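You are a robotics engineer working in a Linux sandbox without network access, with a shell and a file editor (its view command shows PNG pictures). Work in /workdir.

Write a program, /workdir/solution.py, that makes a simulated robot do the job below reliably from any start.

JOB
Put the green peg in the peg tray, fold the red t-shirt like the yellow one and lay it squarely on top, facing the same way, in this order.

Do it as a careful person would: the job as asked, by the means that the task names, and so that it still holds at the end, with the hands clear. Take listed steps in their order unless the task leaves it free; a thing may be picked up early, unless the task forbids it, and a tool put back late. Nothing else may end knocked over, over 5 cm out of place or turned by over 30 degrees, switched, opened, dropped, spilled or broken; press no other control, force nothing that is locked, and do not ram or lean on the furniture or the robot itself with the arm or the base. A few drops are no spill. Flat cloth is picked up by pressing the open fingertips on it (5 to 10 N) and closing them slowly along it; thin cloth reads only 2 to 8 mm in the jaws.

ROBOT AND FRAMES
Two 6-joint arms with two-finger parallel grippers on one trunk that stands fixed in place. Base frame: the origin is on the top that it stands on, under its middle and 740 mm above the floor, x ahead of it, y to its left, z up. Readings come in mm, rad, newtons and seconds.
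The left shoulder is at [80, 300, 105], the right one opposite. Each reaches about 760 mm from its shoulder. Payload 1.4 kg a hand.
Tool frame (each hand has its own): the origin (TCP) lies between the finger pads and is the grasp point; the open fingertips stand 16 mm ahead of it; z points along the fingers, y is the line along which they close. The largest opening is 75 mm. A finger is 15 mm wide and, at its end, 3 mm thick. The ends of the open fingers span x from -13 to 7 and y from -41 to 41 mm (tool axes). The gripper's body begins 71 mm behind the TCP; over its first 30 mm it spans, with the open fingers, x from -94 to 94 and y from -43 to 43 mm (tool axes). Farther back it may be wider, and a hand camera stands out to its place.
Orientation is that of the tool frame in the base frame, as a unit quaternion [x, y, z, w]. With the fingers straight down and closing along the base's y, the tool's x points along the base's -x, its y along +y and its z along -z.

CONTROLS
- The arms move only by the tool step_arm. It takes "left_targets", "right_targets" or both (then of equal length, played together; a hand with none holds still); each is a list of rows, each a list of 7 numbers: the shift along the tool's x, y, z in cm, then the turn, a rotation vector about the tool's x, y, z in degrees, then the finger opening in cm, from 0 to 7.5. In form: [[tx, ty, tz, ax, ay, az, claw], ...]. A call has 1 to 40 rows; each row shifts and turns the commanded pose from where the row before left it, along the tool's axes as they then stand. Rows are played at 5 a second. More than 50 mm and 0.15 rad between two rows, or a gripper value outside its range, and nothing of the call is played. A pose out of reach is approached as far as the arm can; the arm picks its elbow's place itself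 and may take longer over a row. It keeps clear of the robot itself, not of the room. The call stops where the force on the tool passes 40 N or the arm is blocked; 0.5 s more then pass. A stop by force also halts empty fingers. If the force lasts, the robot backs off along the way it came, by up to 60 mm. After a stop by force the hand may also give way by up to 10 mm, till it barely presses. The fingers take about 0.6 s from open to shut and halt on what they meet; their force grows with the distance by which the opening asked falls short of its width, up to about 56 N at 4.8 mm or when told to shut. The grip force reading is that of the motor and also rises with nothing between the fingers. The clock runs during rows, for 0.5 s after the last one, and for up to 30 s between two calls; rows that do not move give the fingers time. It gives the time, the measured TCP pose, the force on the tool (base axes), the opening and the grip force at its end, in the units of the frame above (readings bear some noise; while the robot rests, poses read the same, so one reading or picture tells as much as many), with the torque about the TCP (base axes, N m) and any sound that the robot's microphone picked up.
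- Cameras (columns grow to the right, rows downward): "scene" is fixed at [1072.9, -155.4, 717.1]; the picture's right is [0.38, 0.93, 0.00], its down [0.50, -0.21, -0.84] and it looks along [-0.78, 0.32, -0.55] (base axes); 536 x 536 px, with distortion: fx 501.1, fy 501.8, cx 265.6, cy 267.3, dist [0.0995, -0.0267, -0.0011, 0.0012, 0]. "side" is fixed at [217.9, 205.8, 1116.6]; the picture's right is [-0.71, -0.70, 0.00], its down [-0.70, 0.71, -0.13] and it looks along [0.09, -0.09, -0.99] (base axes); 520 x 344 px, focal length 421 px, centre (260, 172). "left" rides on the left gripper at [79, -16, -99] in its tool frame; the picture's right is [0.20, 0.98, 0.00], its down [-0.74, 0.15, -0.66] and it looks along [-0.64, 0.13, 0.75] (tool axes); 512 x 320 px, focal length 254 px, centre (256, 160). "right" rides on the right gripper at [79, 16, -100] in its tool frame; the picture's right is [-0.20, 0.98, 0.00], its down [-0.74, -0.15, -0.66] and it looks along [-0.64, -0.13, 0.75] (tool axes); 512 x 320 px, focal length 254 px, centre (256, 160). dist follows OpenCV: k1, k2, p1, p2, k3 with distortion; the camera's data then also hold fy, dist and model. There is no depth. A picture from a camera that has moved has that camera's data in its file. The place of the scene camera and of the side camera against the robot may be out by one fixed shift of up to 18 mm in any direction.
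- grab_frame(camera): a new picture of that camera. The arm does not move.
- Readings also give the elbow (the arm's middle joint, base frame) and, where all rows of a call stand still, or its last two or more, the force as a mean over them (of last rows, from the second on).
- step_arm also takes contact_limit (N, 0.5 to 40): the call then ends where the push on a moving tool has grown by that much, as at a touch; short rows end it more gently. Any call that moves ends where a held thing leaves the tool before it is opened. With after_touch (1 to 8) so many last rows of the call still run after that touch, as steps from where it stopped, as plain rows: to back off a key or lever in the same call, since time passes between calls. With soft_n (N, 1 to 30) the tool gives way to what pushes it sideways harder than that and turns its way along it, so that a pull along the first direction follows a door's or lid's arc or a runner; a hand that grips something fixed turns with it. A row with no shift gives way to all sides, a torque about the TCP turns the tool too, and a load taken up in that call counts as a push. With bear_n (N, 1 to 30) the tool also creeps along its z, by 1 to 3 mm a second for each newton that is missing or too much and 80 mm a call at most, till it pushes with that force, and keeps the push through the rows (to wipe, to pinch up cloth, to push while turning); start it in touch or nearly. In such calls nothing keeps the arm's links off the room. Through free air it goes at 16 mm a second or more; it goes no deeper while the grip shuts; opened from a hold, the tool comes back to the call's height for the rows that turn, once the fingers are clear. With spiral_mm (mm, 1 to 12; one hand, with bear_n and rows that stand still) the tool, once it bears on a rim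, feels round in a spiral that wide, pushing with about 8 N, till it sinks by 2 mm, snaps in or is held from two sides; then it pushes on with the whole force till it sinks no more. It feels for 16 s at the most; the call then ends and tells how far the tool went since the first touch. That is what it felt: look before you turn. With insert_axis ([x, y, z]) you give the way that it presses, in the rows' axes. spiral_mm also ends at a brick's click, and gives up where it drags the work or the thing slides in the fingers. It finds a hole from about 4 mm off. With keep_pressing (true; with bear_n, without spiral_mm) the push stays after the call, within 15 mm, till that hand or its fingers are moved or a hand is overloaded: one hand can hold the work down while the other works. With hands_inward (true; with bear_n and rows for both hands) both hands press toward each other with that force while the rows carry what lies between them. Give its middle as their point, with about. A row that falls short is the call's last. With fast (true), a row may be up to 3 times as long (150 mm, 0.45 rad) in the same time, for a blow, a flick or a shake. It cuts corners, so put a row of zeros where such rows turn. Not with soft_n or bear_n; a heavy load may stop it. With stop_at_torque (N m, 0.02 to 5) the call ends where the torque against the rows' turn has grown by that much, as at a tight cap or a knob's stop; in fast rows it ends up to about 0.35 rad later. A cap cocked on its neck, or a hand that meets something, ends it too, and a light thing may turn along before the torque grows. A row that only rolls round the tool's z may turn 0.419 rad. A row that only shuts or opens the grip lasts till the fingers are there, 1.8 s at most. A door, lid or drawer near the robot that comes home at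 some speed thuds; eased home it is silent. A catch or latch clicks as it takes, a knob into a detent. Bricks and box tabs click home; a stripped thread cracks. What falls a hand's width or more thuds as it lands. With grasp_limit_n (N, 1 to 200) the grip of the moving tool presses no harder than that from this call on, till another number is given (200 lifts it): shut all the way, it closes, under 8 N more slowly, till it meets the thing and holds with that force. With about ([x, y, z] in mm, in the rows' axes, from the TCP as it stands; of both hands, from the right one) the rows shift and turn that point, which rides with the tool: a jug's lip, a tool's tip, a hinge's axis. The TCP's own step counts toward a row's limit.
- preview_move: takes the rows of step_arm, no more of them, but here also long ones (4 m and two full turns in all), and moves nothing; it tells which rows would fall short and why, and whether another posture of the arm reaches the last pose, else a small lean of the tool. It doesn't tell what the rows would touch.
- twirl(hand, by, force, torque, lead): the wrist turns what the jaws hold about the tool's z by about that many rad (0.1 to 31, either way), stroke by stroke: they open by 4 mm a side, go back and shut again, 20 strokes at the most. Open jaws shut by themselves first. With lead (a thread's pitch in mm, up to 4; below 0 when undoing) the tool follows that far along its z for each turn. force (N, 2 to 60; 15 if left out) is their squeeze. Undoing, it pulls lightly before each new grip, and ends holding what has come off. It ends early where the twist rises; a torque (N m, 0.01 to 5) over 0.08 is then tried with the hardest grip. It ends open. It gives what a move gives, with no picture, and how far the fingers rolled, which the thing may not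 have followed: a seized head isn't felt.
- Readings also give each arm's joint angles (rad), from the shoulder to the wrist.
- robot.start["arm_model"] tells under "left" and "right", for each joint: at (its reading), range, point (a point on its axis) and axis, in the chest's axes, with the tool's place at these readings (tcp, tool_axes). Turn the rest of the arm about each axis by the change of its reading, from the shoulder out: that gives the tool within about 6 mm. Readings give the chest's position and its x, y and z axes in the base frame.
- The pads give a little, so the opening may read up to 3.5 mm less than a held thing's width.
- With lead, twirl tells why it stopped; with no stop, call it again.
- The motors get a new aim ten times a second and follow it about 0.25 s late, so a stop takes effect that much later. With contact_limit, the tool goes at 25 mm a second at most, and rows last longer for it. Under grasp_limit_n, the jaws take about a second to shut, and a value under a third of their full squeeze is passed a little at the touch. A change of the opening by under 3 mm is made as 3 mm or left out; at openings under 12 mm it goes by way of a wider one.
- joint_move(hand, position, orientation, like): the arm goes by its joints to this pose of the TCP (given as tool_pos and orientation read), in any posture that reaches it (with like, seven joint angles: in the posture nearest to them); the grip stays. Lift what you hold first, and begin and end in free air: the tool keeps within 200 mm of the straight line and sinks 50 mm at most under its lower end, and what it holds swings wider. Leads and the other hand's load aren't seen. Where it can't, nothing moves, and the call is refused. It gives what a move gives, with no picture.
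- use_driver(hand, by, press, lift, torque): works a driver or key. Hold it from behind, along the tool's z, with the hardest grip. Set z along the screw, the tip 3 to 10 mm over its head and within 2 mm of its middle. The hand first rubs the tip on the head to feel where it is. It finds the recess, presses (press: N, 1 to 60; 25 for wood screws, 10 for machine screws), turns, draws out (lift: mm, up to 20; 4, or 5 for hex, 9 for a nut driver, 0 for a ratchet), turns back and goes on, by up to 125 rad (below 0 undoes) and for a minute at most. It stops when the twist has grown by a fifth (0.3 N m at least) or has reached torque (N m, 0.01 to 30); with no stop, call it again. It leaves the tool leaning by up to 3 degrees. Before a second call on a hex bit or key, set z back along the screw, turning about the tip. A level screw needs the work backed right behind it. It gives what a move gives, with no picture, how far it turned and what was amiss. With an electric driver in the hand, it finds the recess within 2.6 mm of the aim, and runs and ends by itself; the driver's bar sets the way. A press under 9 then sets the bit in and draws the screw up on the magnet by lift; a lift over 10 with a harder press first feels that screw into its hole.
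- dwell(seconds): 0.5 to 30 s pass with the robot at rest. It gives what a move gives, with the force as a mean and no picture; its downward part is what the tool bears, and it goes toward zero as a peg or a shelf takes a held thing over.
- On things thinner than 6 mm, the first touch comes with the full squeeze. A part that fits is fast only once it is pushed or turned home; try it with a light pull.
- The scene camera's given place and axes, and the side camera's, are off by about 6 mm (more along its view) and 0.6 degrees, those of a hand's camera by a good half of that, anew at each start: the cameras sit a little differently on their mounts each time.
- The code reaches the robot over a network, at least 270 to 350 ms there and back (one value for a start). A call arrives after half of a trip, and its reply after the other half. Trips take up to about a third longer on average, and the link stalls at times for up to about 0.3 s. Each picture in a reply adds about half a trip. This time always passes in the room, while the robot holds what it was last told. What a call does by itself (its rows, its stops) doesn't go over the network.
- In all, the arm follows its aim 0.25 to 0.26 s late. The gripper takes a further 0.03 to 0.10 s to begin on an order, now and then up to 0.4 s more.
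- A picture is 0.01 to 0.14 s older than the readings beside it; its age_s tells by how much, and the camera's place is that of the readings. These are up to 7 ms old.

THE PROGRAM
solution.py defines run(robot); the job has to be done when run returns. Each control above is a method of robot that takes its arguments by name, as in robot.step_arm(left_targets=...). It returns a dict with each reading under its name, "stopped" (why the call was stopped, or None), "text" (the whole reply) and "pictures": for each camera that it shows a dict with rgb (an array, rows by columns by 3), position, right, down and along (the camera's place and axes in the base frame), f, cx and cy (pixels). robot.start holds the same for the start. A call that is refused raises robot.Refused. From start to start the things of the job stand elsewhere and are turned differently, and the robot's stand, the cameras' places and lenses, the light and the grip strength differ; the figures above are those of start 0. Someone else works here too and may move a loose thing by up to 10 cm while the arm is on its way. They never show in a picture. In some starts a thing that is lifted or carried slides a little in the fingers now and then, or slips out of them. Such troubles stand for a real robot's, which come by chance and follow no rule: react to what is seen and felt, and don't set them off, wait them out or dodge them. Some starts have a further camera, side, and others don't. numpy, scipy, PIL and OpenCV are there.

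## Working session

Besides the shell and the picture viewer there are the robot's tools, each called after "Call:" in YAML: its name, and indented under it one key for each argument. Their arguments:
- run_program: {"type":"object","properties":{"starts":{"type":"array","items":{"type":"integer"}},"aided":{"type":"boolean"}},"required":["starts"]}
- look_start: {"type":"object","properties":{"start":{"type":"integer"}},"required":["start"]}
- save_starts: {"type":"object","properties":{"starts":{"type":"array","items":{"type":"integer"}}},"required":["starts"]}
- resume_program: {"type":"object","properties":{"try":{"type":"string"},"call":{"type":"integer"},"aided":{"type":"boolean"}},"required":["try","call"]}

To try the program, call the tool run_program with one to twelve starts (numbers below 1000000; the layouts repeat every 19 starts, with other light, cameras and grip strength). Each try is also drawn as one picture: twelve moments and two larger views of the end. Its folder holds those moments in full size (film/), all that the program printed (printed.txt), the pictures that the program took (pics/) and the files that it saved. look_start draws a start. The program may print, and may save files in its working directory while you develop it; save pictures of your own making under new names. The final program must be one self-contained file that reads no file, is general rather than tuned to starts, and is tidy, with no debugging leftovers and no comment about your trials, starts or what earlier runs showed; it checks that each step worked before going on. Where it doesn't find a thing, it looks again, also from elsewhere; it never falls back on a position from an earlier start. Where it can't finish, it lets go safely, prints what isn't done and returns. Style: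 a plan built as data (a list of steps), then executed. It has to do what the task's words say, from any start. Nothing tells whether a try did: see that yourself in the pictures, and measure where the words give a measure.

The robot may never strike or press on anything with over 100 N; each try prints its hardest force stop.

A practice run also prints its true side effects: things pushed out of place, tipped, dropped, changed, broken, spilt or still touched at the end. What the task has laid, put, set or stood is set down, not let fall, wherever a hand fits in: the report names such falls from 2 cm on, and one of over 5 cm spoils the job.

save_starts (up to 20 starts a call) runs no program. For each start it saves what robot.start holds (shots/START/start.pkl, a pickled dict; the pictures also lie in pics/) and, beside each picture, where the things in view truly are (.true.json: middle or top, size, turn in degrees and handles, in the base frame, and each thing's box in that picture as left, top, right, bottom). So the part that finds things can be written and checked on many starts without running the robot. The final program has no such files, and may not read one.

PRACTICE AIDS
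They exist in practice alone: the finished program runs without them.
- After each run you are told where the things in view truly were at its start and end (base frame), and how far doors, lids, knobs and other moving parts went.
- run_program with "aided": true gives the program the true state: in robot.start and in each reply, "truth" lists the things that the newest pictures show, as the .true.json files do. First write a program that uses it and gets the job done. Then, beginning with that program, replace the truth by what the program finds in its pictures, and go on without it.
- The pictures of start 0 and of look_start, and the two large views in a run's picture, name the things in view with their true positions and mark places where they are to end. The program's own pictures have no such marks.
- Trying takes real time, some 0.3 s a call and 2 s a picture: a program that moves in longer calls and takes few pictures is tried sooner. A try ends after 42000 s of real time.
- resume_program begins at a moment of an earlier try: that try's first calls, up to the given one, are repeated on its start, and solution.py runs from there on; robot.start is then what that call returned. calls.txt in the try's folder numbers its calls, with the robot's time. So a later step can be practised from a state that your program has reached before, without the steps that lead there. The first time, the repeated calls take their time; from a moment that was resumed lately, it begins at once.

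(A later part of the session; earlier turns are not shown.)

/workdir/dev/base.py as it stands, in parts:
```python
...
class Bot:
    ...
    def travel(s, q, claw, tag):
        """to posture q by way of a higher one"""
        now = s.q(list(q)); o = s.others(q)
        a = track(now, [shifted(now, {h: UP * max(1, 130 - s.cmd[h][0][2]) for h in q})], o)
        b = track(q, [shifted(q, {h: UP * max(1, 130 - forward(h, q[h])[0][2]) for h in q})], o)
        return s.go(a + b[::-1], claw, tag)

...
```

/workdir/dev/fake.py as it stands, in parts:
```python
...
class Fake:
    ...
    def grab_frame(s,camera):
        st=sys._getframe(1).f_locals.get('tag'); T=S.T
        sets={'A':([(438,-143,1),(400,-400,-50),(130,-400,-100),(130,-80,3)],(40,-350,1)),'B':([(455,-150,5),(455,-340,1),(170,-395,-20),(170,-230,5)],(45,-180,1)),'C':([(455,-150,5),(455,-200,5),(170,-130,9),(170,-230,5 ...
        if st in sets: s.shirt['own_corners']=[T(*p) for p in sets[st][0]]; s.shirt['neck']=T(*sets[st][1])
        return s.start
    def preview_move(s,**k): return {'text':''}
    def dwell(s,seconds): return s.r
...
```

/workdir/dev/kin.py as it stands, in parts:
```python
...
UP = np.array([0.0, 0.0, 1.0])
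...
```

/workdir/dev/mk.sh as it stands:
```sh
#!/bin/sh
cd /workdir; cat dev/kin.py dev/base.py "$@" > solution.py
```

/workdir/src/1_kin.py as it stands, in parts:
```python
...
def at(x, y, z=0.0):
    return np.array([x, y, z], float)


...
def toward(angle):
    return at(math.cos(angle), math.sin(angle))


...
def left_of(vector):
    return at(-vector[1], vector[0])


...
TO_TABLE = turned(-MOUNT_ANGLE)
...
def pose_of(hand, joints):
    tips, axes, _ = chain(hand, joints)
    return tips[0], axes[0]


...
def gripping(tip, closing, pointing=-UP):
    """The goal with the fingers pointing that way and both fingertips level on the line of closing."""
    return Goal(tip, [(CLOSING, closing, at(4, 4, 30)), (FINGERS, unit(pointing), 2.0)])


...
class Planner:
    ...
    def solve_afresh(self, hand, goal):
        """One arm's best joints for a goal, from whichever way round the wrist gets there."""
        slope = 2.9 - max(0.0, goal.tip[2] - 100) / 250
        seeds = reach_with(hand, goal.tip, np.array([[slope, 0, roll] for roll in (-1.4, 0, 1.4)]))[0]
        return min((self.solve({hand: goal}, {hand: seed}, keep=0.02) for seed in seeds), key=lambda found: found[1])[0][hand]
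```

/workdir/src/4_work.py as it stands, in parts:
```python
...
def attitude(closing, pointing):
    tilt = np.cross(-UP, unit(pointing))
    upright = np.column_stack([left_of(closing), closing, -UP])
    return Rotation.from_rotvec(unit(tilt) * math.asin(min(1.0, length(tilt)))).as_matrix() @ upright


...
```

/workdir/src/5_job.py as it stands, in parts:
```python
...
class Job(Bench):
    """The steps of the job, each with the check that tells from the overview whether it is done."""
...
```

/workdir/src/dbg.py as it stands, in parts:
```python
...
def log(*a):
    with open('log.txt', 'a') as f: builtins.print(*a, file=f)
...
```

```bash
cd /workdir; cat src/5_job.py
```

```text
# ----------------------------------------------------------------------------------- the job

PEG_SIZE, TRAY_SIZE, PILE_SIZE = (100.0, 18.0), (150.0, 85.0), (216.0, 176.0)
PEG_TOP, TRAY_FLOOR, TRAY_TOP, PILE_TOP, PACKET_TOP = 16.0, 5.0, 30.0, 42.0, 64.0
HALF_LENGTH, SIDE_FOLD, SIDE_SPAN = 219.0, 90.0, 133.0
FOLDED = np.array([[-108, -88], [92, -88], [108, -48], [100, 0], [108, 48], [92, 88], [-108, 88]], float)

# How the spread t-shirt lies: its outline, the direction from hem to collar, the nearer neck point, and its length.
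Lie = namedtuple("Lie", "outline up neck length")

# How the halved t-shirt lies: a point on its fold, the directions toward the collar and along the fold, away from
# the table's edge, and the middle of the collar.
Half = namedtuple("Half", "fold up side neck")


def pair(middle, angle, span):
    return {"left": middle + toward(angle) * span / 2, "right": middle - toward(angle) * span / 2}


def stages(start, end):
    return np.linspace(start, end, math.ceil(length(end - start) / 42) + 1)


def lifting(pinches, top, turn):
    """Stations from the pinches up to the places top, rising first."""
    stations = []
    for part, rise in ((0.0, 0.2), (0.1, 0.45), (0.3, 0.75), (0.6, 0.97)):
        start = {hand: pinch.point for hand, pinch in pinches.items()}
        lines = [places["left"] - places["right"] for places in (start, top)]
        middle = sum((1 - part) * start[hand] + part * top[hand] for hand in HANDS) / 2
        span = length(lines[0] * FLAT) + (length(lines[1] * FLAT) - length(lines[0] * FLAT)) * part
        places = pair(middle * FLAT, bearing(lines[0]) + turn * (part + rise) / 2, span)
        stations.append(Station({hand: places[hand] + rise * top[hand][2] * UP for hand in HANDS}, turn * (part + rise) / 2))
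    return stations


class Job(Bench):
    """The steps of the job, each with the check that tells from the overview whether it is done."""

    def __init__(self, robot):
        super().__init__(robot)
        self.tray = self.pile = self.home = self.middle = None
        self.spreads, self.pile_moved, self.laid = 0, False, False

    # The peg

    def green_at_tray(self):
        """The green cells in and on the tray, from its middle and in its axes."""
        green = (GRID[self.map(["green"], TRAY_FLOOR + PEG_TOP) > 0] - self.tray.centre) @ turned(self.tray.angle)
        green = green[(np.abs(green[:, :2]) < np.divide(self.tray.size, 2) + (20, 0)).all(1)]
        return green if len(green) * CELL ** 2 > 500 else green[:0]

    def peg_in_tray(self):
        """Whether the peg lies in the tray with both ends clear of the rim, going by the end farther from the camera."""
        self.tray = self.find_box(TRAY_COLOURS, (0, TRAY_TOP), TRAY_SIZE)
        self.find_pile()
        beyond = self.green_at_tray()[:, 0] * np.sign((self.tray.centre - self.views[0].position) @ toward(self.tray.angle))
        return len(beyond) > 0 and abs(np.percentile(beyond, 99.8) - PEG_SIZE[0] / 2) < 17

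    def take_peg(self):
        """Take the peg by its middle, from the table or off the tray's rim.  Returns the hand's miss there."""
        arms, (rise, opening) = self.arms, (10, 32) if len(self.green_at_tray()) else (0, 52)
        peg = seen = self.find_box(["green"], (rise + 6, rise + PEG_TOP - 4), PEG_SIZE)
        posture, pinches = self.stance({"left": Pinch(peg.centre - 8 * UP, left_of(toward(peg.angle)))})
        arms.travel(arms.shifted(posture, 62 * UP + 14 * left_of(pinches["left"].closing)), 70)
        for glance in range(3):
            last, seen = seen, self.find_again(self.grab("left"), ["green"], seen)
            if glance and length(seen.centre - last.centre) < 9:
                break
            closing = left_of(toward(seen.angle))
            closing *= np.sign(closing @ pinches["left"].closing)
            posture = arms.through(posture, [{"left": gripping(seen.centre - 8 * UP, closing)}])[0][0]
            self.settle(posture, opening)
        arms.move([Leg([arms.shifted(posture, 6 * UP)], opening, 14), Leg([posture], opening, 8), Leg([posture], 0)],
                  grasp_limit_n=25)
        if not 11 < arms.opening("left") < PEG_SIZE[1] + 1:
            raise Setback("the fingers do not hold just the peg")
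        self.taken = posture
        return np.clip((seen.centre - peg.centre) * FLAT, -25, 25)

    def put_peg(self):
        """Look into the tray with the peg in hand, and set it down beside the peg that lies there."""
        arms, miss = self.arms, self.take_peg()
        tray = self.tray._replace(centre=self.tray.centre + miss / 2)
        posture, pinches = self.stance({"left": Pinch(tray.centre * FLAT + 10 * UP, left_of(toward(tray.angle)))})
        closing = pinches["left"].closing
        arms.travel(arms.shifted(posture, 95 * UP + 42 * left_of(closing) - 76 * closing), 0)
        if arms.opening("left") < 11:
            raise Setback("the peg slipped from the fingers")
        view = self.grab("left")
        tray = self.find_again(view, TRAY_COLOURS[:2], tray)
        closing = left_of(toward(tray.angle)) * np.sign(left_of(toward(tray.angle)) @ closing)
        other = GRID[(view.map(["blue"], 18) > 0) & (np.linalg.norm(GRID - tray.centre * FLAT, axis=2) < 70)]
        aside = -10 * np.sign((other.mean(0) - tray.centre) @ closing) if len(other) > 30 else 0
        tip = arms.pose("left")[0]
        ahead = (GRID[view.map(["green"], tip[2] + 3) > 0] - tip) @ left_of(closing)
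        slid = np.clip(np.percentile(ahead, 99.5) - PEG_SIZE[0] / 2, -30, 30) if len(ahead) > 20 else 0
        place = tray.centre * FLAT + aside * closing - slid * left_of(closing) + 10 * UP
        posture = arms.through(posture, [{"left": gripping(place, closing)}])[0][0]
        arms.move([Leg([arms.shifted(posture, 60 * UP)], 0, 25)])
        self.settle(arms.shifted(posture, 8 * UP), 0)
        arms.move([Leg([arms.shifted(posture, 6 * UP)], 0, 14), Leg([posture], 0, 8), Leg([posture], 27),
                   Leg([arms.shifted(posture, 50 * UP)], 27, 20)], grasp_limit_n=200)
        self.offset, self.taken = self.offset + np.clip(0.6 * miss + 0.4 * (tray.centre - self.tray.centre), -25, 25), None

    # The pile

    def find_folded(self, colour, height):
        """The folded t-shirt of that colour, with its angle toward the collar, or None."""
        field = self.map([colour], height)
        field[GRID[..., 1] > -20] = np.minimum(field[GRID[..., 1] > -20], 0)
        outlines = blobs(field, 6000)
        if not outlines or (field > 0).sum() * CELL ** 2 < 12000:
            return None
        centre, angle = outlines[0].mean(0), math.pi / 2
        for step, reach in ((4, 70), (1, 8)):
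            centre, angle, _ = fit_shape(field, FOLDED, centre, angle + np.radians(step * np.arange(-7, 8)), reach, 200)
        return Box(centre * FLAT + height * UP, angle, PILE_SIZE)

    def find_pile(self):
        seen = self.laid and self.find_folded("red", PACKET_TOP) or self.find_folded("yellow", PILE_TOP - 3)
        if not seen:
            raise Unseen("the pile is not in view")
        if not self.laid or length((seen.centre - self.pile.centre) * FLAT) > 35:
            self.pile = seen
        self.arms.boxes = [box for box in (self.tray, self.pile) if box]
        if not self.pile_moved:
            self.home = self.pile

    def room(self):
        """How far along the table is free up to the pile."""
        return (self.pile.centre + corners_of(self.pile.size) @ turned(self.pile.angle)[:, :2].T)[:, 0].min() - 5

    def draw_pile(self, goal, angle):
        """Slide the pile to goal under the closed left fingertips, and turn it to angle on the way.

        The pile swings into line behind the fingertips.  It goes in short stages, as its t-shirts grip each other
        anew at each pause.
        """
        arms, way, self.pile_moved = self.arms, unit((goal - self.pile.centre) * FLAT), True
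        top, turn = PILE_TOP * UP - 11 * INWARD, np.clip(angle - self.pile.angle, -0.25, 0.25)
        places = stages(self.pile.centre * FLAT + top + 42 * turned(-turn) @ way, goal * FLAT + top + 69 * way)
        posture, spots = self.stance({"left": Pinch(places[0], left_of(unit((places.mean(0) - FOOT["left"]) * FLAT)))})
        postures = arms.through(posture, [{"left": gripping(place, turned(part) @ spots["left"].closing)}
                                          for place, part in zip(places, np.linspace(0, turn, len(places)))])[0]
        self.touch(posture, 0, 14)
        arms.move([Leg([pressing(one, 14)], 0, 14, rows) for one in postures[1:] for rows in (1, 3)], most=2 * WATCHED_ROWS)
        arms.move([Leg([arms.shifted(arms.posture(["left"]), 25 * UP)], 0, 14), Leg([arms.raised(postures[-1], 130)], 0)])

    def push_pile(self):
        """Push the pile home by the middle of its lowest t-shirt, with the open left fingertips brushing the table.

        The camera's side of the hand leads, as only that side is steep enough to pass under the t-shirts above.
        """
        arms, pile, miss = self.arms, self.pile, self.misses["left"] * FLAT
        way = toward(np.clip(bearing(self.home.centre - pile.centre), -0.25, 0.25))
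        closing, pointing, arms.boxes = -left_of(way), 0.22 * way - UP, arms.boxes[:-1]
        start = pile.centre * FLAT + 94 * left_of(toward(pile.angle)) - 42 * way + miss
        posture = {"left": arms.solve_afresh("left", gripping(start, closing, pointing))}
        self.touch(posture, 72, 4)
        level = aim = arms.pose("left")[0][2] + 1
        for index, middle in enumerate(stages(start + 102 * way, self.home.centre * FLAT + miss)):
            facing = left_of(pose_of("left", posture["left"])[1][:, 1])
            posture = arms.through(posture, [{"left": gripping(middle - 102 * facing + aim * UP, closing, pointing)}])[0][0]
            arms.move([Leg([posture], 72, 14)])
            aim = np.clip(aim - np.clip(0.9 * (arms.pose("left")[0][2] - level), -2, 8) * (index > 0), level - 16, level + 2)
        posture = arms.shifted(arms.posture(["left"]), 4 * UP - 30 * way)
        arms.move([Leg([posture], 72, 14), Leg([arms.raised(posture, 130)], 72)])
        self.pile = self.home

    def has_room(self):
        self.find_pile()
        return self.room() > 470

    def make_room(self):
        self.draw_pile(self.pile.centre + (530 - self.room()) * ALONG, self.pile.angle)

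    def near_place(self):
        """Where both hands reach the pile, next to the t-shirt."""
        return at(np.clip(np.percentile(self.cloth()[:, 0], 97) + 112, 395, 430), self.edge + 160)

    def pile_is_near(self):
        self.find_pile()
        return (np.abs(self.pile.centre - self.near_place())[:2] < (24, 30)).all()

    def fetch_pile(self):
        self.draw_pile(self.near_place(), math.radians(88))

    def pile_is_home(self):
        self.find_pile()
        if length((self.home.centre - self.pile.centre) * FLAT) > 42:
            return False
        lowest = np.abs((GRID[self.map(["blue"], PILE_TOP / 2) > 0] - self.pile.centre) @ turned(self.pile.angle))
        if ((lowest[:, 0] < 100) & (lowest[:, 1] > 130) & (lowest[:, 1] < 450)).sum() * CELL ** 2 > 3000:
            raise Stuck("its lowest t-shirt sticks out")
        return True

    def return_pile(self):
        if not self.laid:
            self.draw_pile(self.home.centre, self.home.angle)
        elif (self.home.centre - self.pile.centre) @ ALONG > 30:
            self.push_pile()
        else:
            raise Stuck("it stands to one side of its place")

    # The t-shirt

    def heap_is_open(self):
        return cv2.contourArea(np.float32(self.cloth()[:, :2])) > 68000

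    def open_heap(self):
        """Lift the heap by its far ends, let it hang past the table's edge and draw it back over that edge."""
        outline, edge = self.cloth(2, 20), self.edge
        gaps = np.linalg.norm(outline[::2, None] - outline[::2], axis=2)
        ends = sorted(outline[::2][list(np.unravel_index(gaps.argmax(), gaps.shape))], key=lambda end: end @ at(1, 1))
        ends = [farthest(outline, end - other) for end, other in (ends, ends[::-1])]
        line = unit(ends[1] - ends[0])
        pinches = {"right": Pinch(ends[0] + 14 * line + UP, line, 55, 10 * line),
                   "left": Pinch(ends[1] - 18 * line + UP, left_of(line), 55, -10 * line)}
        span, middle, last = gaps.max() + 25, np.clip(self.room() - 280, 200, 230), min(edge + 305, -50)
        way = [(edge - 75, 315, 0), (edge - 75, 185, 0), (edge - 20, 75, 0), (edge + 80, 38, 0), (edge + 180, 36, 0.04),
               (last - 37, 30, 0.14), (last, 10, 0.2)]
        stations = [Station(pair(at(middle, inward, up), angle, span - 2 * index), angle - bearing(line))
                    for index, (inward, up, angle) in enumerate(way)]
        route = [Leg(lifting(pinches, stations[0].places, -bearing(line)) + stations, 0)]
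        self.take(pinches, route, 14)
        self.lead(route)
        self.release(stations[-1], 50)

    def lie(self):
        outline = self.cloth()
        corner = farthest(outline, at(-1, -0.8))
        seam, along_seam = line_through(stretch(outline, corner, -40, -190))
        hem, along_hem = line_through(stretch(outline, corner, 40, 190))
        up = unit(along_seam - left_of(along_hem))
        neck = farthest(outline[np.abs((outline - seam) @ left_of(up) - 110) < 40], up)
        return Lie(outline, up, neck, abs((neck - hem) @ left_of(along_hem)))

    def lies_spread(self):
        return self.spreads > 0 and self.lie().length > (372 if self.spreads < 3 else 335)

    def spread(self):
        """Hang the t-shirt from a hem corner and the sleeve on its side, and draw it face up over the table's edge."""
        outline, edge = self.cloth(), self.edge
        sleeve = farthest(outline[outline[:, 0] > outline[:, 0].mean()], at(0.5, 1))
        hem = farthest(outline, at(-1, 0.9)) if self.spreads else farthest(outline[outline[:, 1] < edge + 180], at(1, -0.35))
        line = unit(sleeve - hem)
        if hem[1] < edge + 10:
            hem = hem + line * (edge + 10 - hem[1]) / line[1]
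        inside = left_of(line) * np.sign(left_of(line) @ (outline.mean(0) - hem))
        pinches = {"right": Pinch(hem + 20 * inside + 28 * line + 3 * UP, line, 46, 8 * inside, sweep=23 * line),
                   "left": Pinch(sleeve + 20 * inward_at(outline, sleeve) + 2 * UP, left_of(line), 46,
                                 8 * inward_at(outline, sleeve))}
        span = max(length(pinches["right"].point + 23 * line - pinches["left"].point) - 5, 290)
        rise, last, start = 50, min(edge + 305, -45), np.clip(self.room() - 420, 100, 130)
        way = [(edge - 70, 310, 0, rise), (edge - 70, 180, 0, rise), (edge - 25, 70, 0.45 * rise, 0.8 * rise),
               (edge + 70, 38, 0.85 * rise, 0.45 * rise), (edge + 190, 36, rise, 15), (last - 35, 30, rise, 5), (last, 10, rise, 0)]
        stations = []
        for inward, up, ahead, above in way:
            ahead = min(ahead, 0.5 * (start + span - 245) - 72 - inward)
            along = math.sqrt(span ** 2 - ahead ** 2 - above ** 2)
            stations.append(Station({"right": at(start, inward, up), "left": at(start + along, inward + ahead, up + above)},
                                    math.atan2(ahead, along) - bearing(line)))
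        route = [Leg(lifting(pinches, stations[0].places, -bearing(line)) + stations, 0)]
        self.take(pinches, route)
        self.spreads += 1
        self.lead(route)
        self.release(stations[-1], 46)

    def lies_halved(self):
        return self.middle is not None and 190 < np.ptp(np.percentile(self.cloth(8)[:, 0], (2, 98))) < 285

    def fold_in_half(self):
        """Lift the t-shirt by the line across its middle and lay it down with the hem half underneath."""
        if self.middle is not None and not self.lies_spread():
            raise Stuck("the t-shirt lies neither spread nor halved")
        (outline, up, neck, _), edge = self.lie(), self.edge
        across, middle = left_of(up), neck - HALF_LENGTH * up
        right, left = (crossing(outline, middle, side * across) - 22 * side * across for side in (-1, 1))
        right += across * max(0, edge + 26 - right[1])
        beside = (neck - right) @ across
        left = right + across * min(np.clip(beside - 164 - edge, 185, 265), length(left - right))
        pinches = {"left": Pinch(left + 3 * UP, up, 42, least=2.9),
                   "right": Pinch(right + 3 * UP, up, 42, 8 * across, 2.9)}
        span, start = length(left - right) + 12, (left + right) / 2
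        inmost = np.clip(edge + 80 + length(left - right) - beside, -108, -80)
        end = at(max(103, 172 + 0.75 * inmost), inmost - span / 2)
        top = end + 260 * ALONG
        lift = [Station(pair((1 - part) * start + part * top + height * UP, bearing(across) - part * bearing(up), span),
                        -part * bearing(up), hinge=across)
                for part, height in ((0, 50), (0.05, 120), (0.3, 200), (0.7, 255), (1, 252))]
        way = [(228, 222, 0.24), (185, 190, 0.48), (135, 152, 0.6), (75, 100, 0.6), (28, 45, 0.6), (0, 20, 0.6)]
        laying = [Station(pair(end + ahead * ALONG + height * UP, math.pi / 2, span), -bearing(up), -UP + lean * ALONG, across)
                  for ahead, height, lean in way]
        self.take(pinches, [Leg(lift + laying, 0)])
        self.middle = end + 100 * ALONG + ((neck - start) @ across + 48) * INWARD
        self.lead([Leg(lift, 0, 40)])
        self.lead([Leg(laying, 0, 32)])
        self.release(laying[-1], 30, -26 * ALONG)

    def misses_at_pile(self, ending):
        """Touch the pile in the attitude of the ending posture, and see from its edges how far each hand misses there."""
        arms, pile, misses = self.arms, self.pile, {}
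        middle = sum(pose_of(hand, joints)[0] for hand, joints in ending.items()) / 2
        self.touch(arms.shifted(ending, pile.centre * FLAT - 45 * left_of(toward(pile.angle)) + PILE_TOP * UP - middle), 0, 5)
        for hand in HANDS:
            tip = arms.pose(hand)[0]
            rise = np.clip(tip[2] - PILE_TOP, -25, 25)
            seen = self.map(["yellow"], PILE_TOP + rise - 7, [self.grab(hand)])
            misses[hand] = self.displacement(seen, "yellow", pile.centre[2], tip, np.zeros(3)) + (rise + 3) * UP
        arms.park()
        return misses

    def lies_on_pile(self):
        if not self.laid:
            return False
        local = (self.cloth(PACKET_TOP) - self.pile.centre) @ turned(self.pile.angle)
        ends = np.percentile(local[:, :2], (4, 96), axis=0) * [[-1], [1]]
        return np.abs(ends - np.divide(self.pile.size, 2)).max() < 25

    def half(self):
        outline = self.cloth(8)
        fold, side = line_through(stretch(outline, crossing(outline, self.middle, -ALONG), -100, 60))
        up = -left_of(side)
        tip = farthest(outline[np.abs((outline - self.middle) @ side + 48) < 28], up - 0.25 * side)
        neck = self.middle + ((tip - self.middle) @ up - 8) * up + 8 * UP
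        aside, clarity = self.views[0].collar(neck, up, 36)
        return Half(fold, up, side, neck + aside * (clarity > 0.2))

    def side_pinches(self, half):
        """The two pinches on the line along which the nearer side is folded."""
        fold, up, side, neck = half
        foot = fold + side * ((neck - fold) @ side - SIDE_FOLD) + 22 * up
        foot += side * np.clip(self.edge + 30 - min(foot[1], foot[1] + SIDE_SPAN * up[1]), 0, 14)
        return {"right": Pinch(foot + 4 * UP, side, 50, 8 * up, 3.2, pointing=0.45 * up - UP),
                "left": Pinch(foot + SIDE_SPAN * up + 4 * UP, -side, 50, -15 * up, 4.3, pointing=-0.3 * up - UP)}

    def way_to_pile(self, half, start):
        """The stations that lift the t-shirt from start, draw its far side onto the pile, and lay its middle back."""
        fold, up, side, neck = half
        heading, taut = self.pile.angle - 0.04, SIDE_SPAN + 8
        collar, across, turn = toward(heading), left_of(toward(heading)), heading - bearing(up)
        centre = self.pile.centre * FLAT + PILE_TOP * UP + collar * (21 + (taut - (neck - fold) @ up) / 2)

        def station(beyond, height, lead=0.0):
            places = pair(centre + beyond * across + height * UP + 21 * lead * collar, heading, taut)
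            places["right"] += 8 * lead * (across + UP)
            return Station(places, turn, hinge=up)

        far = np.clip(self.pile.centre[0] - 500, -95, -65)
        inward = [station(*one) for one in ((far, 330), (far / 2, 290), (25, 225, 0.5), (85, 212, 1), (124, 186, 1), (137, 164, 1))]
        outward = [station(*one) for one in ((86, 159, 1), (22, 103, 0.7), (4, 54, 0.3), (-42, 42), (-65, 24))]
        top = sum(inward[0].places.values()) / 2
        lift = [Station(pair((1 - part) * start + part * top * FLAT + back * side + rise * top[2] * UP,
                             bearing(up) + swing * turn, SIDE_SPAN + 4), swing * turn, hinge=up)
                for part, back, rise, swing in ((0, 5, 0.15, 0), (0, 25, 0.4, 0), (0.1, 60, 0.7, 0.05), (0.4, 50, 0.95, 0.35),
                                                (0.7, 25, 1, 0.7))]
        return lift, inward, outward, across

    def lay_on_pile(self):
        """Lift the halved t-shirt by one side fold, and lay it on the pile with both its sides underneath."""
        if self.laid or not self.lies_halved():
            raise Stuck("the t-shirt lies neither halved on the table nor squarely on the pile")
        half = self.half()
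        posture, self.pinches = self.stance(self.side_pinches(half), ways=(1,))
        lift, inward, outward, across = self.way_to_pile(half, sum(pinch.point for pinch in self.pinches.values()) / 2 * FLAT)
        goals = [{hand: goal_at(one, hand, pinch, 0) for hand, pinch in self.pinches.items()} for one in lift + inward + outward]
        there = self.misses_at_pile(self.arms.through(posture, goals)[0][-1])

        view = self.line_up(posture, 6, {"left": 50 * half.side + 18 * half.up + 22 * UP})["left"]
        aside, clarity = view.collar(half.neck + self.misses["left"], half.up, 30)
        if clarity > 0.25:
            self.misses = {"left": self.misses["left"] + aside, "right": self.misses["right"] + aside / 2}
        self.pinch(posture)
        self.lead([Leg(lift[:3], 0, 40)])
        self.misses = there
        self.lead([Leg(lift[3:] + inward[:1], 0, 40)])
        self.lead([Leg(inward[1:], 0, 30)])
        self.lead([Leg(outward, 0, 28)])
        self.laid = True
        self.release(outward[-1], 32, -26 * across)


# ---------------------------------------------------------------------------------- the plan

# A step: what it achieves, how, how to tell that it is done, and the earlier step without which it is left out.
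Step = namedtuple("Step", "words act done needs", defaults=(None,))
TRIES = 5

PLAN = [
    Step("put the green peg in the tray", Job.put_peg, Job.peg_in_tray),
    Step("make room for the red t-shirt", Job.make_room, Job.has_room),
    Step("open the heap", Job.open_heap, Job.heap_is_open, Job.make_room),
    Step("spread the t-shirt face up", Job.spread, Job.lies_spread, Job.open_heap),
    Step("fold it in half", Job.fold_in_half, Job.lies_halved, Job.spread),
    Step("bring the pile within reach of both hands", Job.fetch_pile, Job.pile_is_near, Job.fold_in_half),
    Step("fold its sides and lay it squarely on the pile", Job.lay_on_pile, Job.lies_on_pile, Job.fetch_pile),
    Step("put the pile back in its place", Job.return_pile, Job.pile_is_home),
]


def work_at(job, step):
    """Work at a step until it is seen to be done.  Returns what stood in its way, or None."""
    trouble, fresh = None, bool(job.views)
    for tries_left in range(TRIES, -1, -1):
        try:
            if trouble:
                job.let_go()
            if trouble or not fresh:
                job.look(isinstance(trouble, Unseen))
            trouble, fresh = None, False
            if step.done(job):
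                return None
            if tries_left:
                step.act(job)
        except Stuck as reason:
            return reason
        except (Setback, ValueError, IndexError, cv2.error) as error:
            trouble = error
    return trouble or "it did not come out right"


def execute(job):
    undone = {}
    for step in PLAN:
        trouble = "an earlier step failed" if step.needs in undone else work_at(job, step)
        if trouble:
            undone[step.act] = "Not done: %s (%s)." % (step.words, trouble)
    print("\n".join(undone.values()) or "Done.")
```

```bash
cd /workdir; cat src/dbg.py src/run.py src/mk.sh dev/resume.py dev/r44.py dev/r21.py dev/ed.py
```

```text
# ======================= development only =======================
import builtins, time, traceback, pickle
np.set_printoptions(precision=1, suppress=True, linewidth=200)
def log(*a):
    with open('log.txt', 'a') as f: builtins.print(*a, file=f)
PEGS=[(252,-82),(206,-194),(263,-172),(315,-24),(235,-58),(181,-95),(191,-144),(225,153),(117,15),(317,-69),(196,-209),(171,18),(165,81),(273,-64),(156,-32),(247,-120),(233,-151),(59,-107),(191,6)]
DBG = dict(tag='', t0=time.time(), truth={}, n=0)
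def layout(robot):
    if 'truth' not in robot.start: return 0
    p = [t for t in robot.start['truth'] if t['name'] == 'green peg'][0]['centre']
    return int(np.argmin([math.hypot(p[0] - a, p[1] - b) for a, b in PEGS]))
def wrap(cls, name, after=None, before=None):
    inner = getattr(cls, name)
    def outer(self, *a, **k):
        if before: before(self, *a, **k)
        r = None
        try:
            r = inner(self, *a, **k); return r
        finally:
            if after: after(self, r, *a, **k)
    setattr(cls, name, outer)
def after_play(s, r, paths, **k):
    r = s.reading; DBG['n'] += 1
    extra = [l[:200] for l in r['text'].split('\n') if l and not l.startswith(('left_', 'right_', 'chest', 'clock', 'left joints', 'right joints'))]
    log(f"[{r['clock']:.1f}s real {time.time()-DBG['t0']:.0f}] {DBG['tag']} rows {len(next(iter(paths.values())))}", (r['stopped'] or '')[:150], extra or '')
def after_move(s, r, legs, **k):
    for h, q in legs[-1].postures[-1].items():
        p, R = s.pose(h); p1, R1 = pose_of(h, q)
        log('    ', h, 'at', p, 'err', p - p1, 'jerr', np.degrees(joints_for(h, p, R) - q), 'tilt', round(math.degrees(math.acos(min(1, -R[2, 2])))), 'open', s.opening(h), 'F', np.array(s.reading[h + '_wrist_force']))
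wrap(Arms, 'play', after_play); wrap(Arms, 'move', after_move)
def tt(p): return (TO_TABLE @ p).round().astype(int).tolist()
def grab(self, camera):
    shift = self.offset * (camera == self.fixed[0])
    r = self.robot.grab_frame(camera=camera); DBG['n'] += 1
    for t in r.get('truth', []):
        if 'centre' in t: DBG['truth'][t['name']] = t
    t = DBG['truth'].get('red t-shirt')
    if t and camera == self.fixed[0]:
        log('   truth', [tt(p) for p in t['own_corners']], 'neck', tt(t['neck']), 'open', t['lies_open'], 'top', t['top_z'])
    with open('snaps.txt', 'a') as f: builtins.print(repr((DBG['tag'], (camera,), DBG['truth'])), file=f)
    with open('states.pkl', 'ab') as f: pickle.dump((DBG['tag'], camera, DBG['n'], {k: v for k, v in self.arms.reading.items() if k != 'pictures'}, shift, self.whites, self.edge, self.arms.offsets), f)
    view = View(camera, r['pictures'][camera], self.arms, self.whites[camera], shift); self.whites[camera] = view.white
    return view
Bench.grab = grab
wrap(Bench, 'miss', lambda s, r, hand, view, point, *a: log('   miss', hand, point, '->', r))
wrap(Bench, 'find_box', lambda s, r, c, *a: log('   box', c, r))
wrap(Bench, 'find_again', lambda s, r, v, c, box, *a: log('   again', c, r and (r.centre - box.centre, round(math.degrees(r.angle - box.angle)))))
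wrap(Bench, 'look', lambda s, r, *a: s.grab('side') if s.fixed[0] == 'scene' else s.grab('scene') if DBG['tag'] in DBG.get('scene', ()) else None)
wrap(Arms, 'true_up', lambda s, r, hand, twist: log('   wrist', hand, np.degrees(s.offsets[hand][3:])))
wrap(Bench, 'blindness', lambda s, r, c: log('   blind', c, round(r, 3)))
wrap(Bench, 'pinch', lambda s, r, *a: log('   pinched', [s.arms.opening(h) for h in s.pinches], 'deeper', [round(length(d)) for d in s.deeper.values()]), lambda s, *a: log('   pinch', {h: (p.point, round(math.degrees(bearing(p.closing)))) for h, p in s.pinches.items()}, 'misses', s.misses))
wrap(Job, 'find_pile', lambda s, r: s.pile and log('   pile', s.pile.centre, round(math.degrees(s.pile.angle)), 'true', [(tt(DBG['truth'][n]['centre']), DBG['truth'][n]['yaw'] + 45) for n in ('folded yellow t-shirt', 'folded blue t-shirt') if n in DBG['truth']]))
wrap(View, 'collar', lambda s, r, near, *a: log('   collar', near, '->', r))
wrap(Job, 'lie', lambda s, r: r and log('   lie', round(r.length), round(math.degrees(bearing(r.up))), r.neck))
wrap(Job, 'misses_at_pile', lambda s, r, *a: log('   there', r))
def before_release(s, *a):
    if DBG['tag'] == 'lay_on_pile':
        F = turned(s.pile.angle - math.pi / 2)
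        log('   RELEASE', {h: ((s.arms.pose(h)[0] - s.misses[h] - s.pile.centre * FLAT) @ F).round().tolist() for h in HANDS}, [s.arms.opening(h) for h in HANDS])
wrap(Bench, 'release', None, before_release)
def logged(step):
    def guard(f, what):
        def inner(job):
            DBG['tag'] = step.act.__name__
            if what == 'act': log('==', DBG['tag'], 'call', DBG['n'])
            try: r = f(job)
            except Setback as e: log('   SETBACK', what, e); raise
            except Exception: log('   SETBACK', traceback.format_exc()); raise
            if what == 'done': log('   done?', DBG['tag'], r)
            return r
        return inner
    return guard(step.act, 'act'), guard(step.done, 'done')
_new = {step.act: logged(step) for step in PLAN}
PLAN = [Step(s.words, *_new[s.act], s.needs and _new[s.needs][0]) for s in PLAN]
DBG['tag'] = 'put_peg'
def after_through(s, r, posture, stations, idle=None):
    if idle is not None: return
    for q, st in zip(r[0], stations):
        for h in q:
            e = length(pose_of(h, q[h])[0] - st[h].tip)
            if e > 2: log('   SHORT', DBG['tag'], h, st[h].tip, round(e))
    ws = [(q['left'], st['left'].wishes[3]) for q, st in zip(r[0], stations) if 'left' in st and len(st['left'].wishes) > 3]
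    if ws: log('   hinge off/tilt', [(round(math.degrees(math.acos(min(1, pose_of('left', q)[1] @ w[0] @ w[1])))), round(math.degrees(math.acos(-pose_of('left', q)[1][2, 2])))) for q, w in ws])
def after_stance(s, r, pinches, *a, **k):
    for h, q in r[0].items():
        R = pose_of(h, q)[1]; tilt = math.degrees(math.acos(min(1, -R[2, 2]))); off = math.degrees(math.acos(min(1, R[:, 1] @ r[1][h].closing))); slant = math.degrees(math.asin(R[2, 1]))
        if tilt > 30 or off > 10 or abs(slant) > 2: log('   STANCE', DBG['tag'], h, pinches[h].point, 'tilt', round(tilt), 'off', round(off), 'slant', round(slant, 1))
wrap(Arms, 'through', after_through); wrap(Bench, 'stance', after_stance)


def run(robot):
    execute(Job(robot))
#!/bin/sh
cd /workdir; cat src/[0-9]_*.py "$@" > solution.py


class Resumed:
    """a robot whose start has all the pictures"""
    def __init__(s, robot):
        s.__dict__['r'] = robot; pics = {}
        for c in ('scene', 'side', 'left', 'right'):
            rep = robot.grab_frame(camera=c); pics[c] = rep['pictures'][c]
        s.__dict__['start'] = dict(rep, pictures=pics)
    def __getattr__(s, n): return getattr(s.r, n)


def run(robot):
    job = Job(Resumed(robot)); job.arms.offsets = job.arms.offsets
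    job.get_bearings = lambda: None
    job.look(); job.peg_in_tray()
    try: job.put_peg()
    except Setback as e: log('SETBACK', e, job.arms.reading['text'][-700:])
def run(robot):
    n = layout(robot); job = Job(robot)
    DBG['scene']=('lay_on_pile','return_pile')
    def slabs(s, r, *a):
        T = {t['name']: t for t in robot.grab_frame(camera='side')['truth'] if 'centre' in t}
        with open('snaps.txt', 'a') as f: builtins.print(repr(('slab', ('side',), {})), file=f)
        with open('states.pkl', 'ab') as f: pickle.dump(('slab', 'side', DBG['n'], {k: v for k, v in s.arms.reading.items() if k != 'pictures'}, s.offset, s.whites, s.edge), f)
        DBG['n'] += 1; DBG['truth'].update(T)
        log('   SLAB', [(n[7:-8], tt(T[n]['centre']), T[n]['yaw'] + 45) for n in ('folded yellow t-shirt', 'folded blue t-shirt') if n in T])
    if 'truth' in robot.start and hasattr(robot, 'twirl'):
        wrap(Job, 'draw_pile', slabs); wrap(Job, 'push_pile', slabs)
        wrap(Bench, 'touch', None, lambda s, posture, *a: log('   touch', {h: pose_of(h, q)[0] for h, q in posture.items()}))
    log('VARIANT',n,job.fixed); execute(job)
def sub(f,a,b,n=1):
    f='/workdir/src/'+f if '/' not in f else f
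    s=open(f).read(); assert a in s,(f,a); open(f,'w').write(s.replace(a,b) if n==0 else s.replace(a,b,n))
def block(f,start,end,new):
    """replace from start up to (not including) end"""
    f='/workdir/src/'+f if '/' not in f else f
    s=open(f).read(); i=s.index(start); j=s.index(end,i+1) if end else len(s); open(f,'w').write(s[:i]+new+s[j:])
```

```bash
cd /workdir; cat > dev/resume.py <<'EOF'


class Resumed:
    """a robot whose start has all the pictures"""
    def __init__(s, robot):
        s.__dict__['r'] = robot; pics = {}
        for c in ('scene', 'side', 'left', 'right'):
            rep = robot.grab_frame(camera=c); pics[c] = rep['pictures'][c]
        s.__dict__['start'] = dict(robot.dwell(seconds=0.5), pictures=pics)
    def __getattr__(s, n): return getattr(s.r, n)
EOF
src/mk.sh src/dbg.py dev/resume.py dev/r44.py; ls runs | tail -30; cat runs/043_start580/calls.txt | cut -c1-260 | head -60
```

```text
041_start423
041_start424
041_start433
041_start436
041_start561
042_start563
042_start564
042_start565
042_start566
042_start567
042_start568
042_start569
042_start570
042_start571
042_start572
042_start573
042_start574
043_start575
043_start576
043_start577
043_start578
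043_start579
043_start580
043_start581
043_start582
043_start583
043_start584
043_start585
043_start586
044_start580
1 5.7 s step_arm
2 6.1 s grab_frame
3 6.6 s grab_frame
4 13.2 s step_arm
5 13.6 s grab_frame
6 14.1 s grab_frame
7 14.6 s grab_frame
8 21.8 s step_arm
9 22.2 s grab_frame
10 24.2 s step_arm
11 25.6 s step_arm
12 25.9 s grab_frame
13 28.2 s step_arm
14 28.5 s grab_frame
15 30.5 s step_arm
16 32.5 s step_arm
17 34.8 s step_arm
18 40.8 s step_arm
19 41.1 s grab_frame
20 48.6 s step_arm
21 49.0 s grab_frame
22 50.7 s step_arm
23 52.3 s step_arm
24 52.6 s grab_frame
25 53.9 s step_arm
26 56.1 s step_arm
27 61.9 s step_arm
28 62.2 s grab_frame
29 69.7 s step_arm
30 70.0 s grab_frame
31 71.8 s step_arm
32 73.9 s step_arm
33 79.8 s step_arm
34 80.1 s grab_frame
35 87.3 s step_arm
36 87.6 s grab_frame
37 89.5 s step_arm
38 91.5 s step_arm
39 97.3 s step_arm
40 97.7 s grab_frame
41 105.0 s step_arm
42 105.3 s grab_frame
43 107.2 s step_arm
44 109.2 s step_arm
45 115.0 s step_arm
46 115.3 s grab_frame
47 122.7 s step_arm
48 123.0 s grab_frame
49 123.5 s grab_frame
50 125.0 s step_arm
51 126.4 s step_arm
52 129.1 s step_arm
53 132.0 s step_arm
54 135.0 s step_arm
55 137.7 s step_arm
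56 140.0 s step_arm
57 146.1 s step_arm
58 146.4 s grab_frame
59 151.9 s step_arm
60 152.3 s grab_frame
```

Call:
resume_program:
  try: "043_start580"
  call: 19
  aided: true

```text
start 580: the program ran to its end; ended at 54 s after 9 calls; force stops 0; side effects: none; picture: runs/045_start580/film.png
truly, at the start (base frame, mm): green peg middle [196.0, -209.0, 8.0], turned 64.0 degrees; peg tray top [485.0, 513.0, 5.0], turned 62.0 degrees; red t-shirt middle [347.0, 131.0, 26.0], its own corners (two of the hem, then the upper outer ends) [[336.0, 147.0, 1.0], [332.0, 80.0, 1.0], [330.0, 38.0, 5.0], [334.0, 229.0, 1.0]], the middle of its top edge [283.0, 36.0, 1.0], 24% lying open; folded yellow t-shirt middle [562.0, 252.0, 31.0], turned 49.0 degrees; folded blue t-shirt middle [558.0, 249.0, 10.0], turned 47.0 degrees; peg tray middle [485.0, 513.0, 15.0], turned 62.0 degrees; blue peg middle [468.0, 528.0, 13.0], turned 65.0 degrees
truly, at the end (base frame, mm): green peg middle [110.0, -189.0, 8.0], turned 83.0 degrees; peg tray top [485.0, 513.0, 5.0], turned 62.0 degrees; red t-shirt middle [347.0, 131.0, 26.0], its own corners (two of the hem, then the upper outer ends) [[336.0, 147.0, 1.0], [332.0, 80.0, 1.0], [330.0, 38.0, 5.0], [334.0, 229.0, 1.0]], the middle of its top edge [283.0, 36.0, 1.0], 24% lying open
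```

```bash
cd /workdir; cat runs/045_start580/log.txt; ls runs/045_start580 runs/045_start580/pics
```

```text
   truth [[342, -134, 1], [291, -178, 1], [260, -206, 5], [398, -74, 1]] neck [226, -175, 1] open 0.24 top 73.0
   box ('brown', 'blue', 'green') Box(centre=array([728.,  18.,  30.]), angle=np.float64(0.31846523065698756), size=(150.0, 85.0))
   pile [ 594. -222.   39.] 95 true []
   box ['green'] Box(centre=array([ -40., -216.,   12.]), angle=np.float64(0.6817665093201678), size=(100.0, 18.0))
[52.3s real 49] put_peg rows 30  
     left at [ -36.7 -222.3   82.3] err [ -7.6 -15.1  16.3] jerr [ 0.9  0.4 -3.1 -0.5 -1.7  0.7] tilt 30 open 68.5 F [-0.4 -0.6  2.7]
   again ['green'] (array([-20.,  -4.,   0.]), -4)
[54.3s real 60] put_peg rows 4  ["left hand out of reach, approached as far as the arm can: row 3 (row 3: the arm would meet the robot's body; short by 7.0 mm and 0.035 rad)"]
     left at [ -51.  -228.6   60.4] err [ 9.  -8.6 26.4] jerr [ 1.1  1.  -8.9 10.6  1.  -0.7] tilt 34 open 56.8 F [ 0.5 -2.7  1.8]
SETBACK a pose was out of reach : [1.395, 0.501, 0.0, 1.473, 0.592, 1.389, -0.255]
left_elbow: [86.0, 156.0, 336.9]
left hand out of reach, approached as far as the arm can: row 3 (row 3: the arm would meet the robot's body; short by 7.0 mm and 0.035 rad)
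right_tool_pos: [273.0, -471.8, 256.3]
right_orientation: [0.276, 0.878, -0.14, 0.365]
right_wrist_force: [-0.5, 0.9, -3.4]
right_ft_torque: [-0.11, -0.01, -0.02]
right_opening: 75.0
right_finger_force: 0.0
right_joint angles: [-0.668, -0.45, 0.0, 1.801, 0.986, 1.574, -0.059]
right_elbow: [-13.7, -241.0, 343.0]
left joints allow a turn about the tool's z of: [1.745, -2.443]
chest position: [-0.0, -0.0, 105.0]
chest axes: [[1.0, 0.0, 0.0], [0.0, 1.0, 0.0], [0.0, 0.0, 1.0]]
runs/045_start580:
calls.txt
film
film.png
log.txt
pics
printed.txt
snaps.txt
solution.py
states.pkl

runs/045_start580/pics:
027_side.json
027_side.png
028_scene.json
028_scene.png
029_side.json
029_side.png
030_left.json
030_left.png
031_right.json
031_right.png
033_side.json
033_side.png
036_left.json
036_left.png
```

View /workdir/runs/045_start580/film.png

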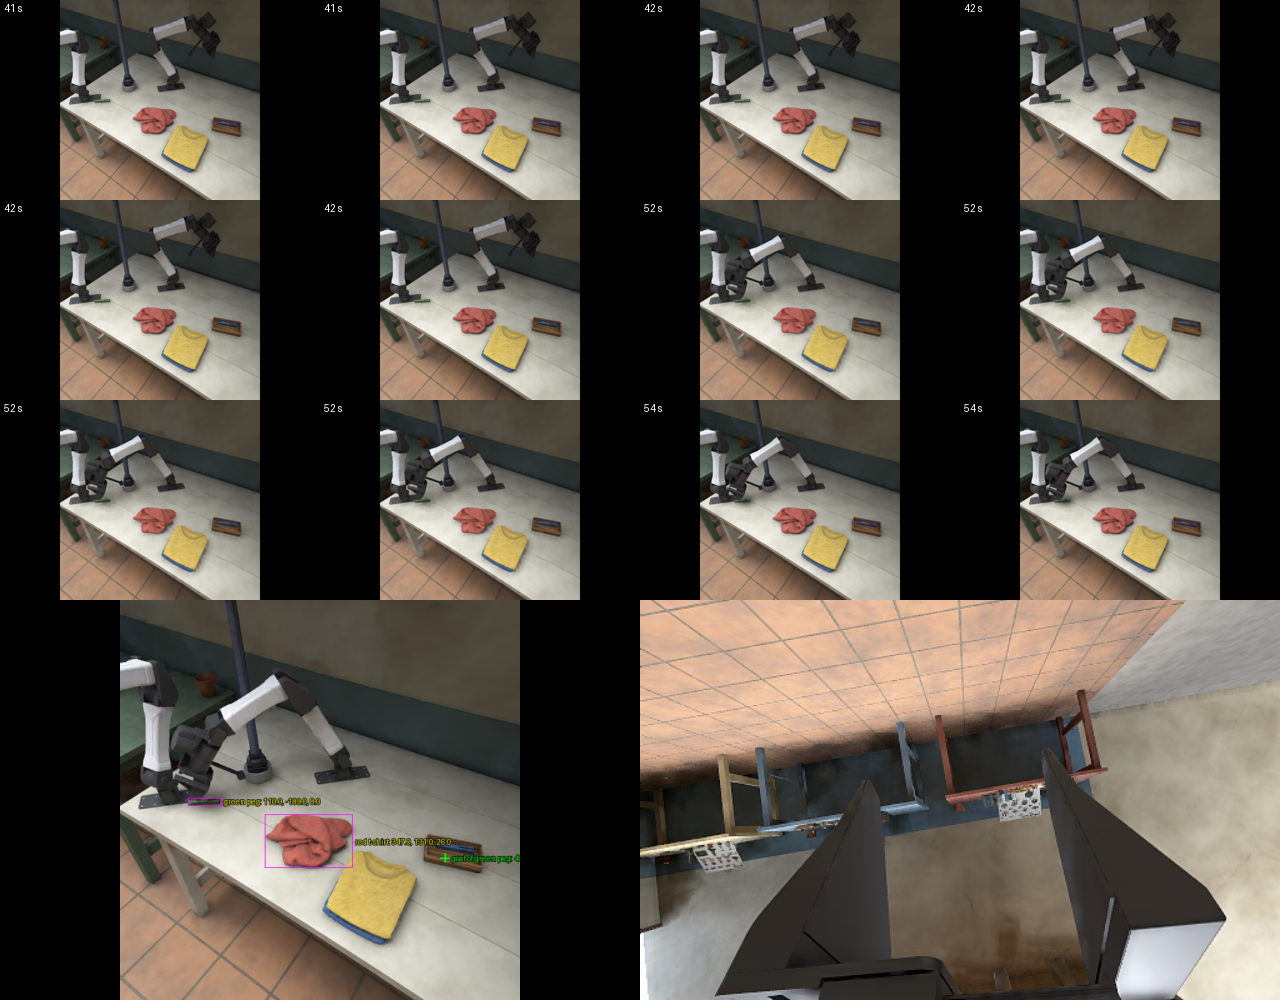

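```bash
cd /workdir; python3 -c "
from PIL import Image
a=Image.open('runs/045_start580/pics/033_side.png').resize((1040,688)); b=Image.open('runs/045_start580/pics/036_left.png').resize((1024,640))
o=Image.new('RGB',(1040,1328)); o.paste(a,(0,0)); o.paste(b,(0,688)); o.save('dev/o.png')"
```

```text
(no output)
```

View /workdir/dev/o.png

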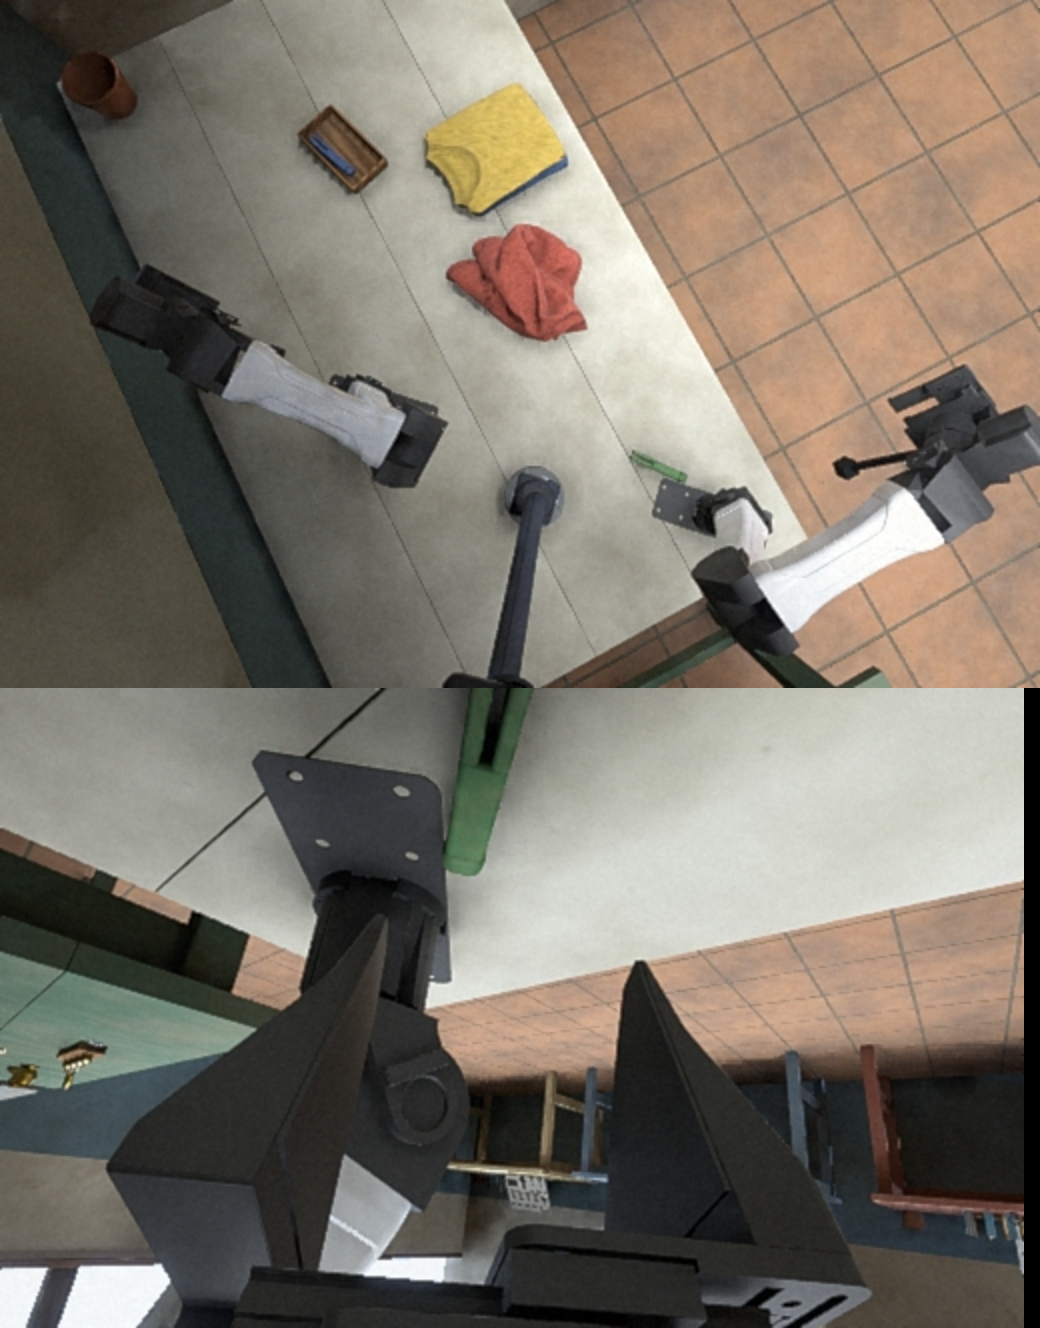

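```bash
cd /workdir; cat > dev/r46.py <<'EOF'


def preview(arms, hand, poses, opening):
    keep = dict(arms.aim), dict(arms.claw)
    rows = arms.rows(hand, [(*p, opening) for p in poses])
    arms.aim, arms.claw = keep
    return arms.robot.preview_move(**{hand + '_targets': rows})

def run(robot):
    job = Job(Resumed(robot)); arms = job.arms
    first = arms.solve_afresh('left', gripping(TO_TABLE @ at(200, -130, 60), TO_TABLE @ at(1, 0)))
    arms.travel({'left': first}, 52)
    shown = False
    for lean, closing, opening in ((0, 0, 52), (0.6, 0, 52), (0.6, 0, 30), (0.3, 0, 30), (0.3, 60, 30), (0.3, -60, 30)):
        log('lean', lean, 'closing', closing, 'opening', opening)
        R0 = pose_of('left', first)[1]
        c = TO_TABLE @ toward(math.radians(closing)); c *= np.sign((TO_TABLE @ at(1, 0)) @ R0[:, 1])
        R = attitude(c, -UP + lean * left_of(c) * np.sign(left_of(c) @ (TO_TABLE @ at(0, -1))))
        for x in range(60, 201, 20):
            ys = list(range(-120, -341, -10))
            poses = [(TO_TABLE @ at(200, -130, 60), R)] + [(TO_TABLE @ at(x, y, 4), R) for y in ys]
            r = preview(arms, 'left', poses, opening)
            if not shown: log({k: v for k, v in r.items() if k != 'pictures'}); shown = True
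            body = {int(m) for m in re.findall(r"row (\d+): the arm would meet", r['text'])}
            anyb = {int(m) for m in re.findall(r"row (\d+)", r['text'])}
            log('  x', x, ''.join('B' if i + 2 in body else 'r' if i + 2 in anyb else '.' for i in range(len(ys))))
EOF
src/mk.sh src/dbg.py dev/resume.py dev/r46.py
```

```text
(no output)
```

Call:
resume_program:
  try: "043_start580"
  call: 19
  aided: true

```text
start 580: the program ran to its end; ended at 66 s after 54 calls; force stops 0; side effects: none; picture: runs/046_start580/film.png
truly, at the start (base frame, mm): green peg middle [196.0, -209.0, 8.0], turned 64.0 degrees; peg tray top [485.0, 513.0, 5.0], turned 62.0 degrees; red t-shirt middle [347.0, 131.0, 26.0], its own corners (two of the hem, then the upper outer ends) [[336.0, 147.0, 1.0], [332.0, 80.0, 1.0], [330.0, 38.0, 5.0], [334.0, 229.0, 1.0]], the middle of its top edge [283.0, 36.0, 1.0], 24% lying open; folded yellow t-shirt middle [562.0, 252.0, 31.0], turned 49.0 degrees; folded blue t-shirt middle [558.0, 249.0, 10.0], turned 47.0 degrees; peg tray middle [485.0, 513.0, 15.0], turned 62.0 degrees; blue peg middle [468.0, 528.0, 13.0], turned 65.0 degrees
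truly, at the end (base frame, mm): green peg middle [110.0, -189.0, 8.0], turned 83.0 degrees; peg tray top [485.0, 513.0, 5.0], turned 62.0 degrees; red t-shirt middle [347.0, 131.0, 26.0], its own corners (two of the hem, then the upper outer ends) [[336.0, 147.0, 1.0], [332.0, 80.0, 1.0], [330.0, 38.0, 5.0], [334.0, 229.0, 1.0]], the middle of its top edge [283.0, 36.0, 1.0], 24% lying open
```

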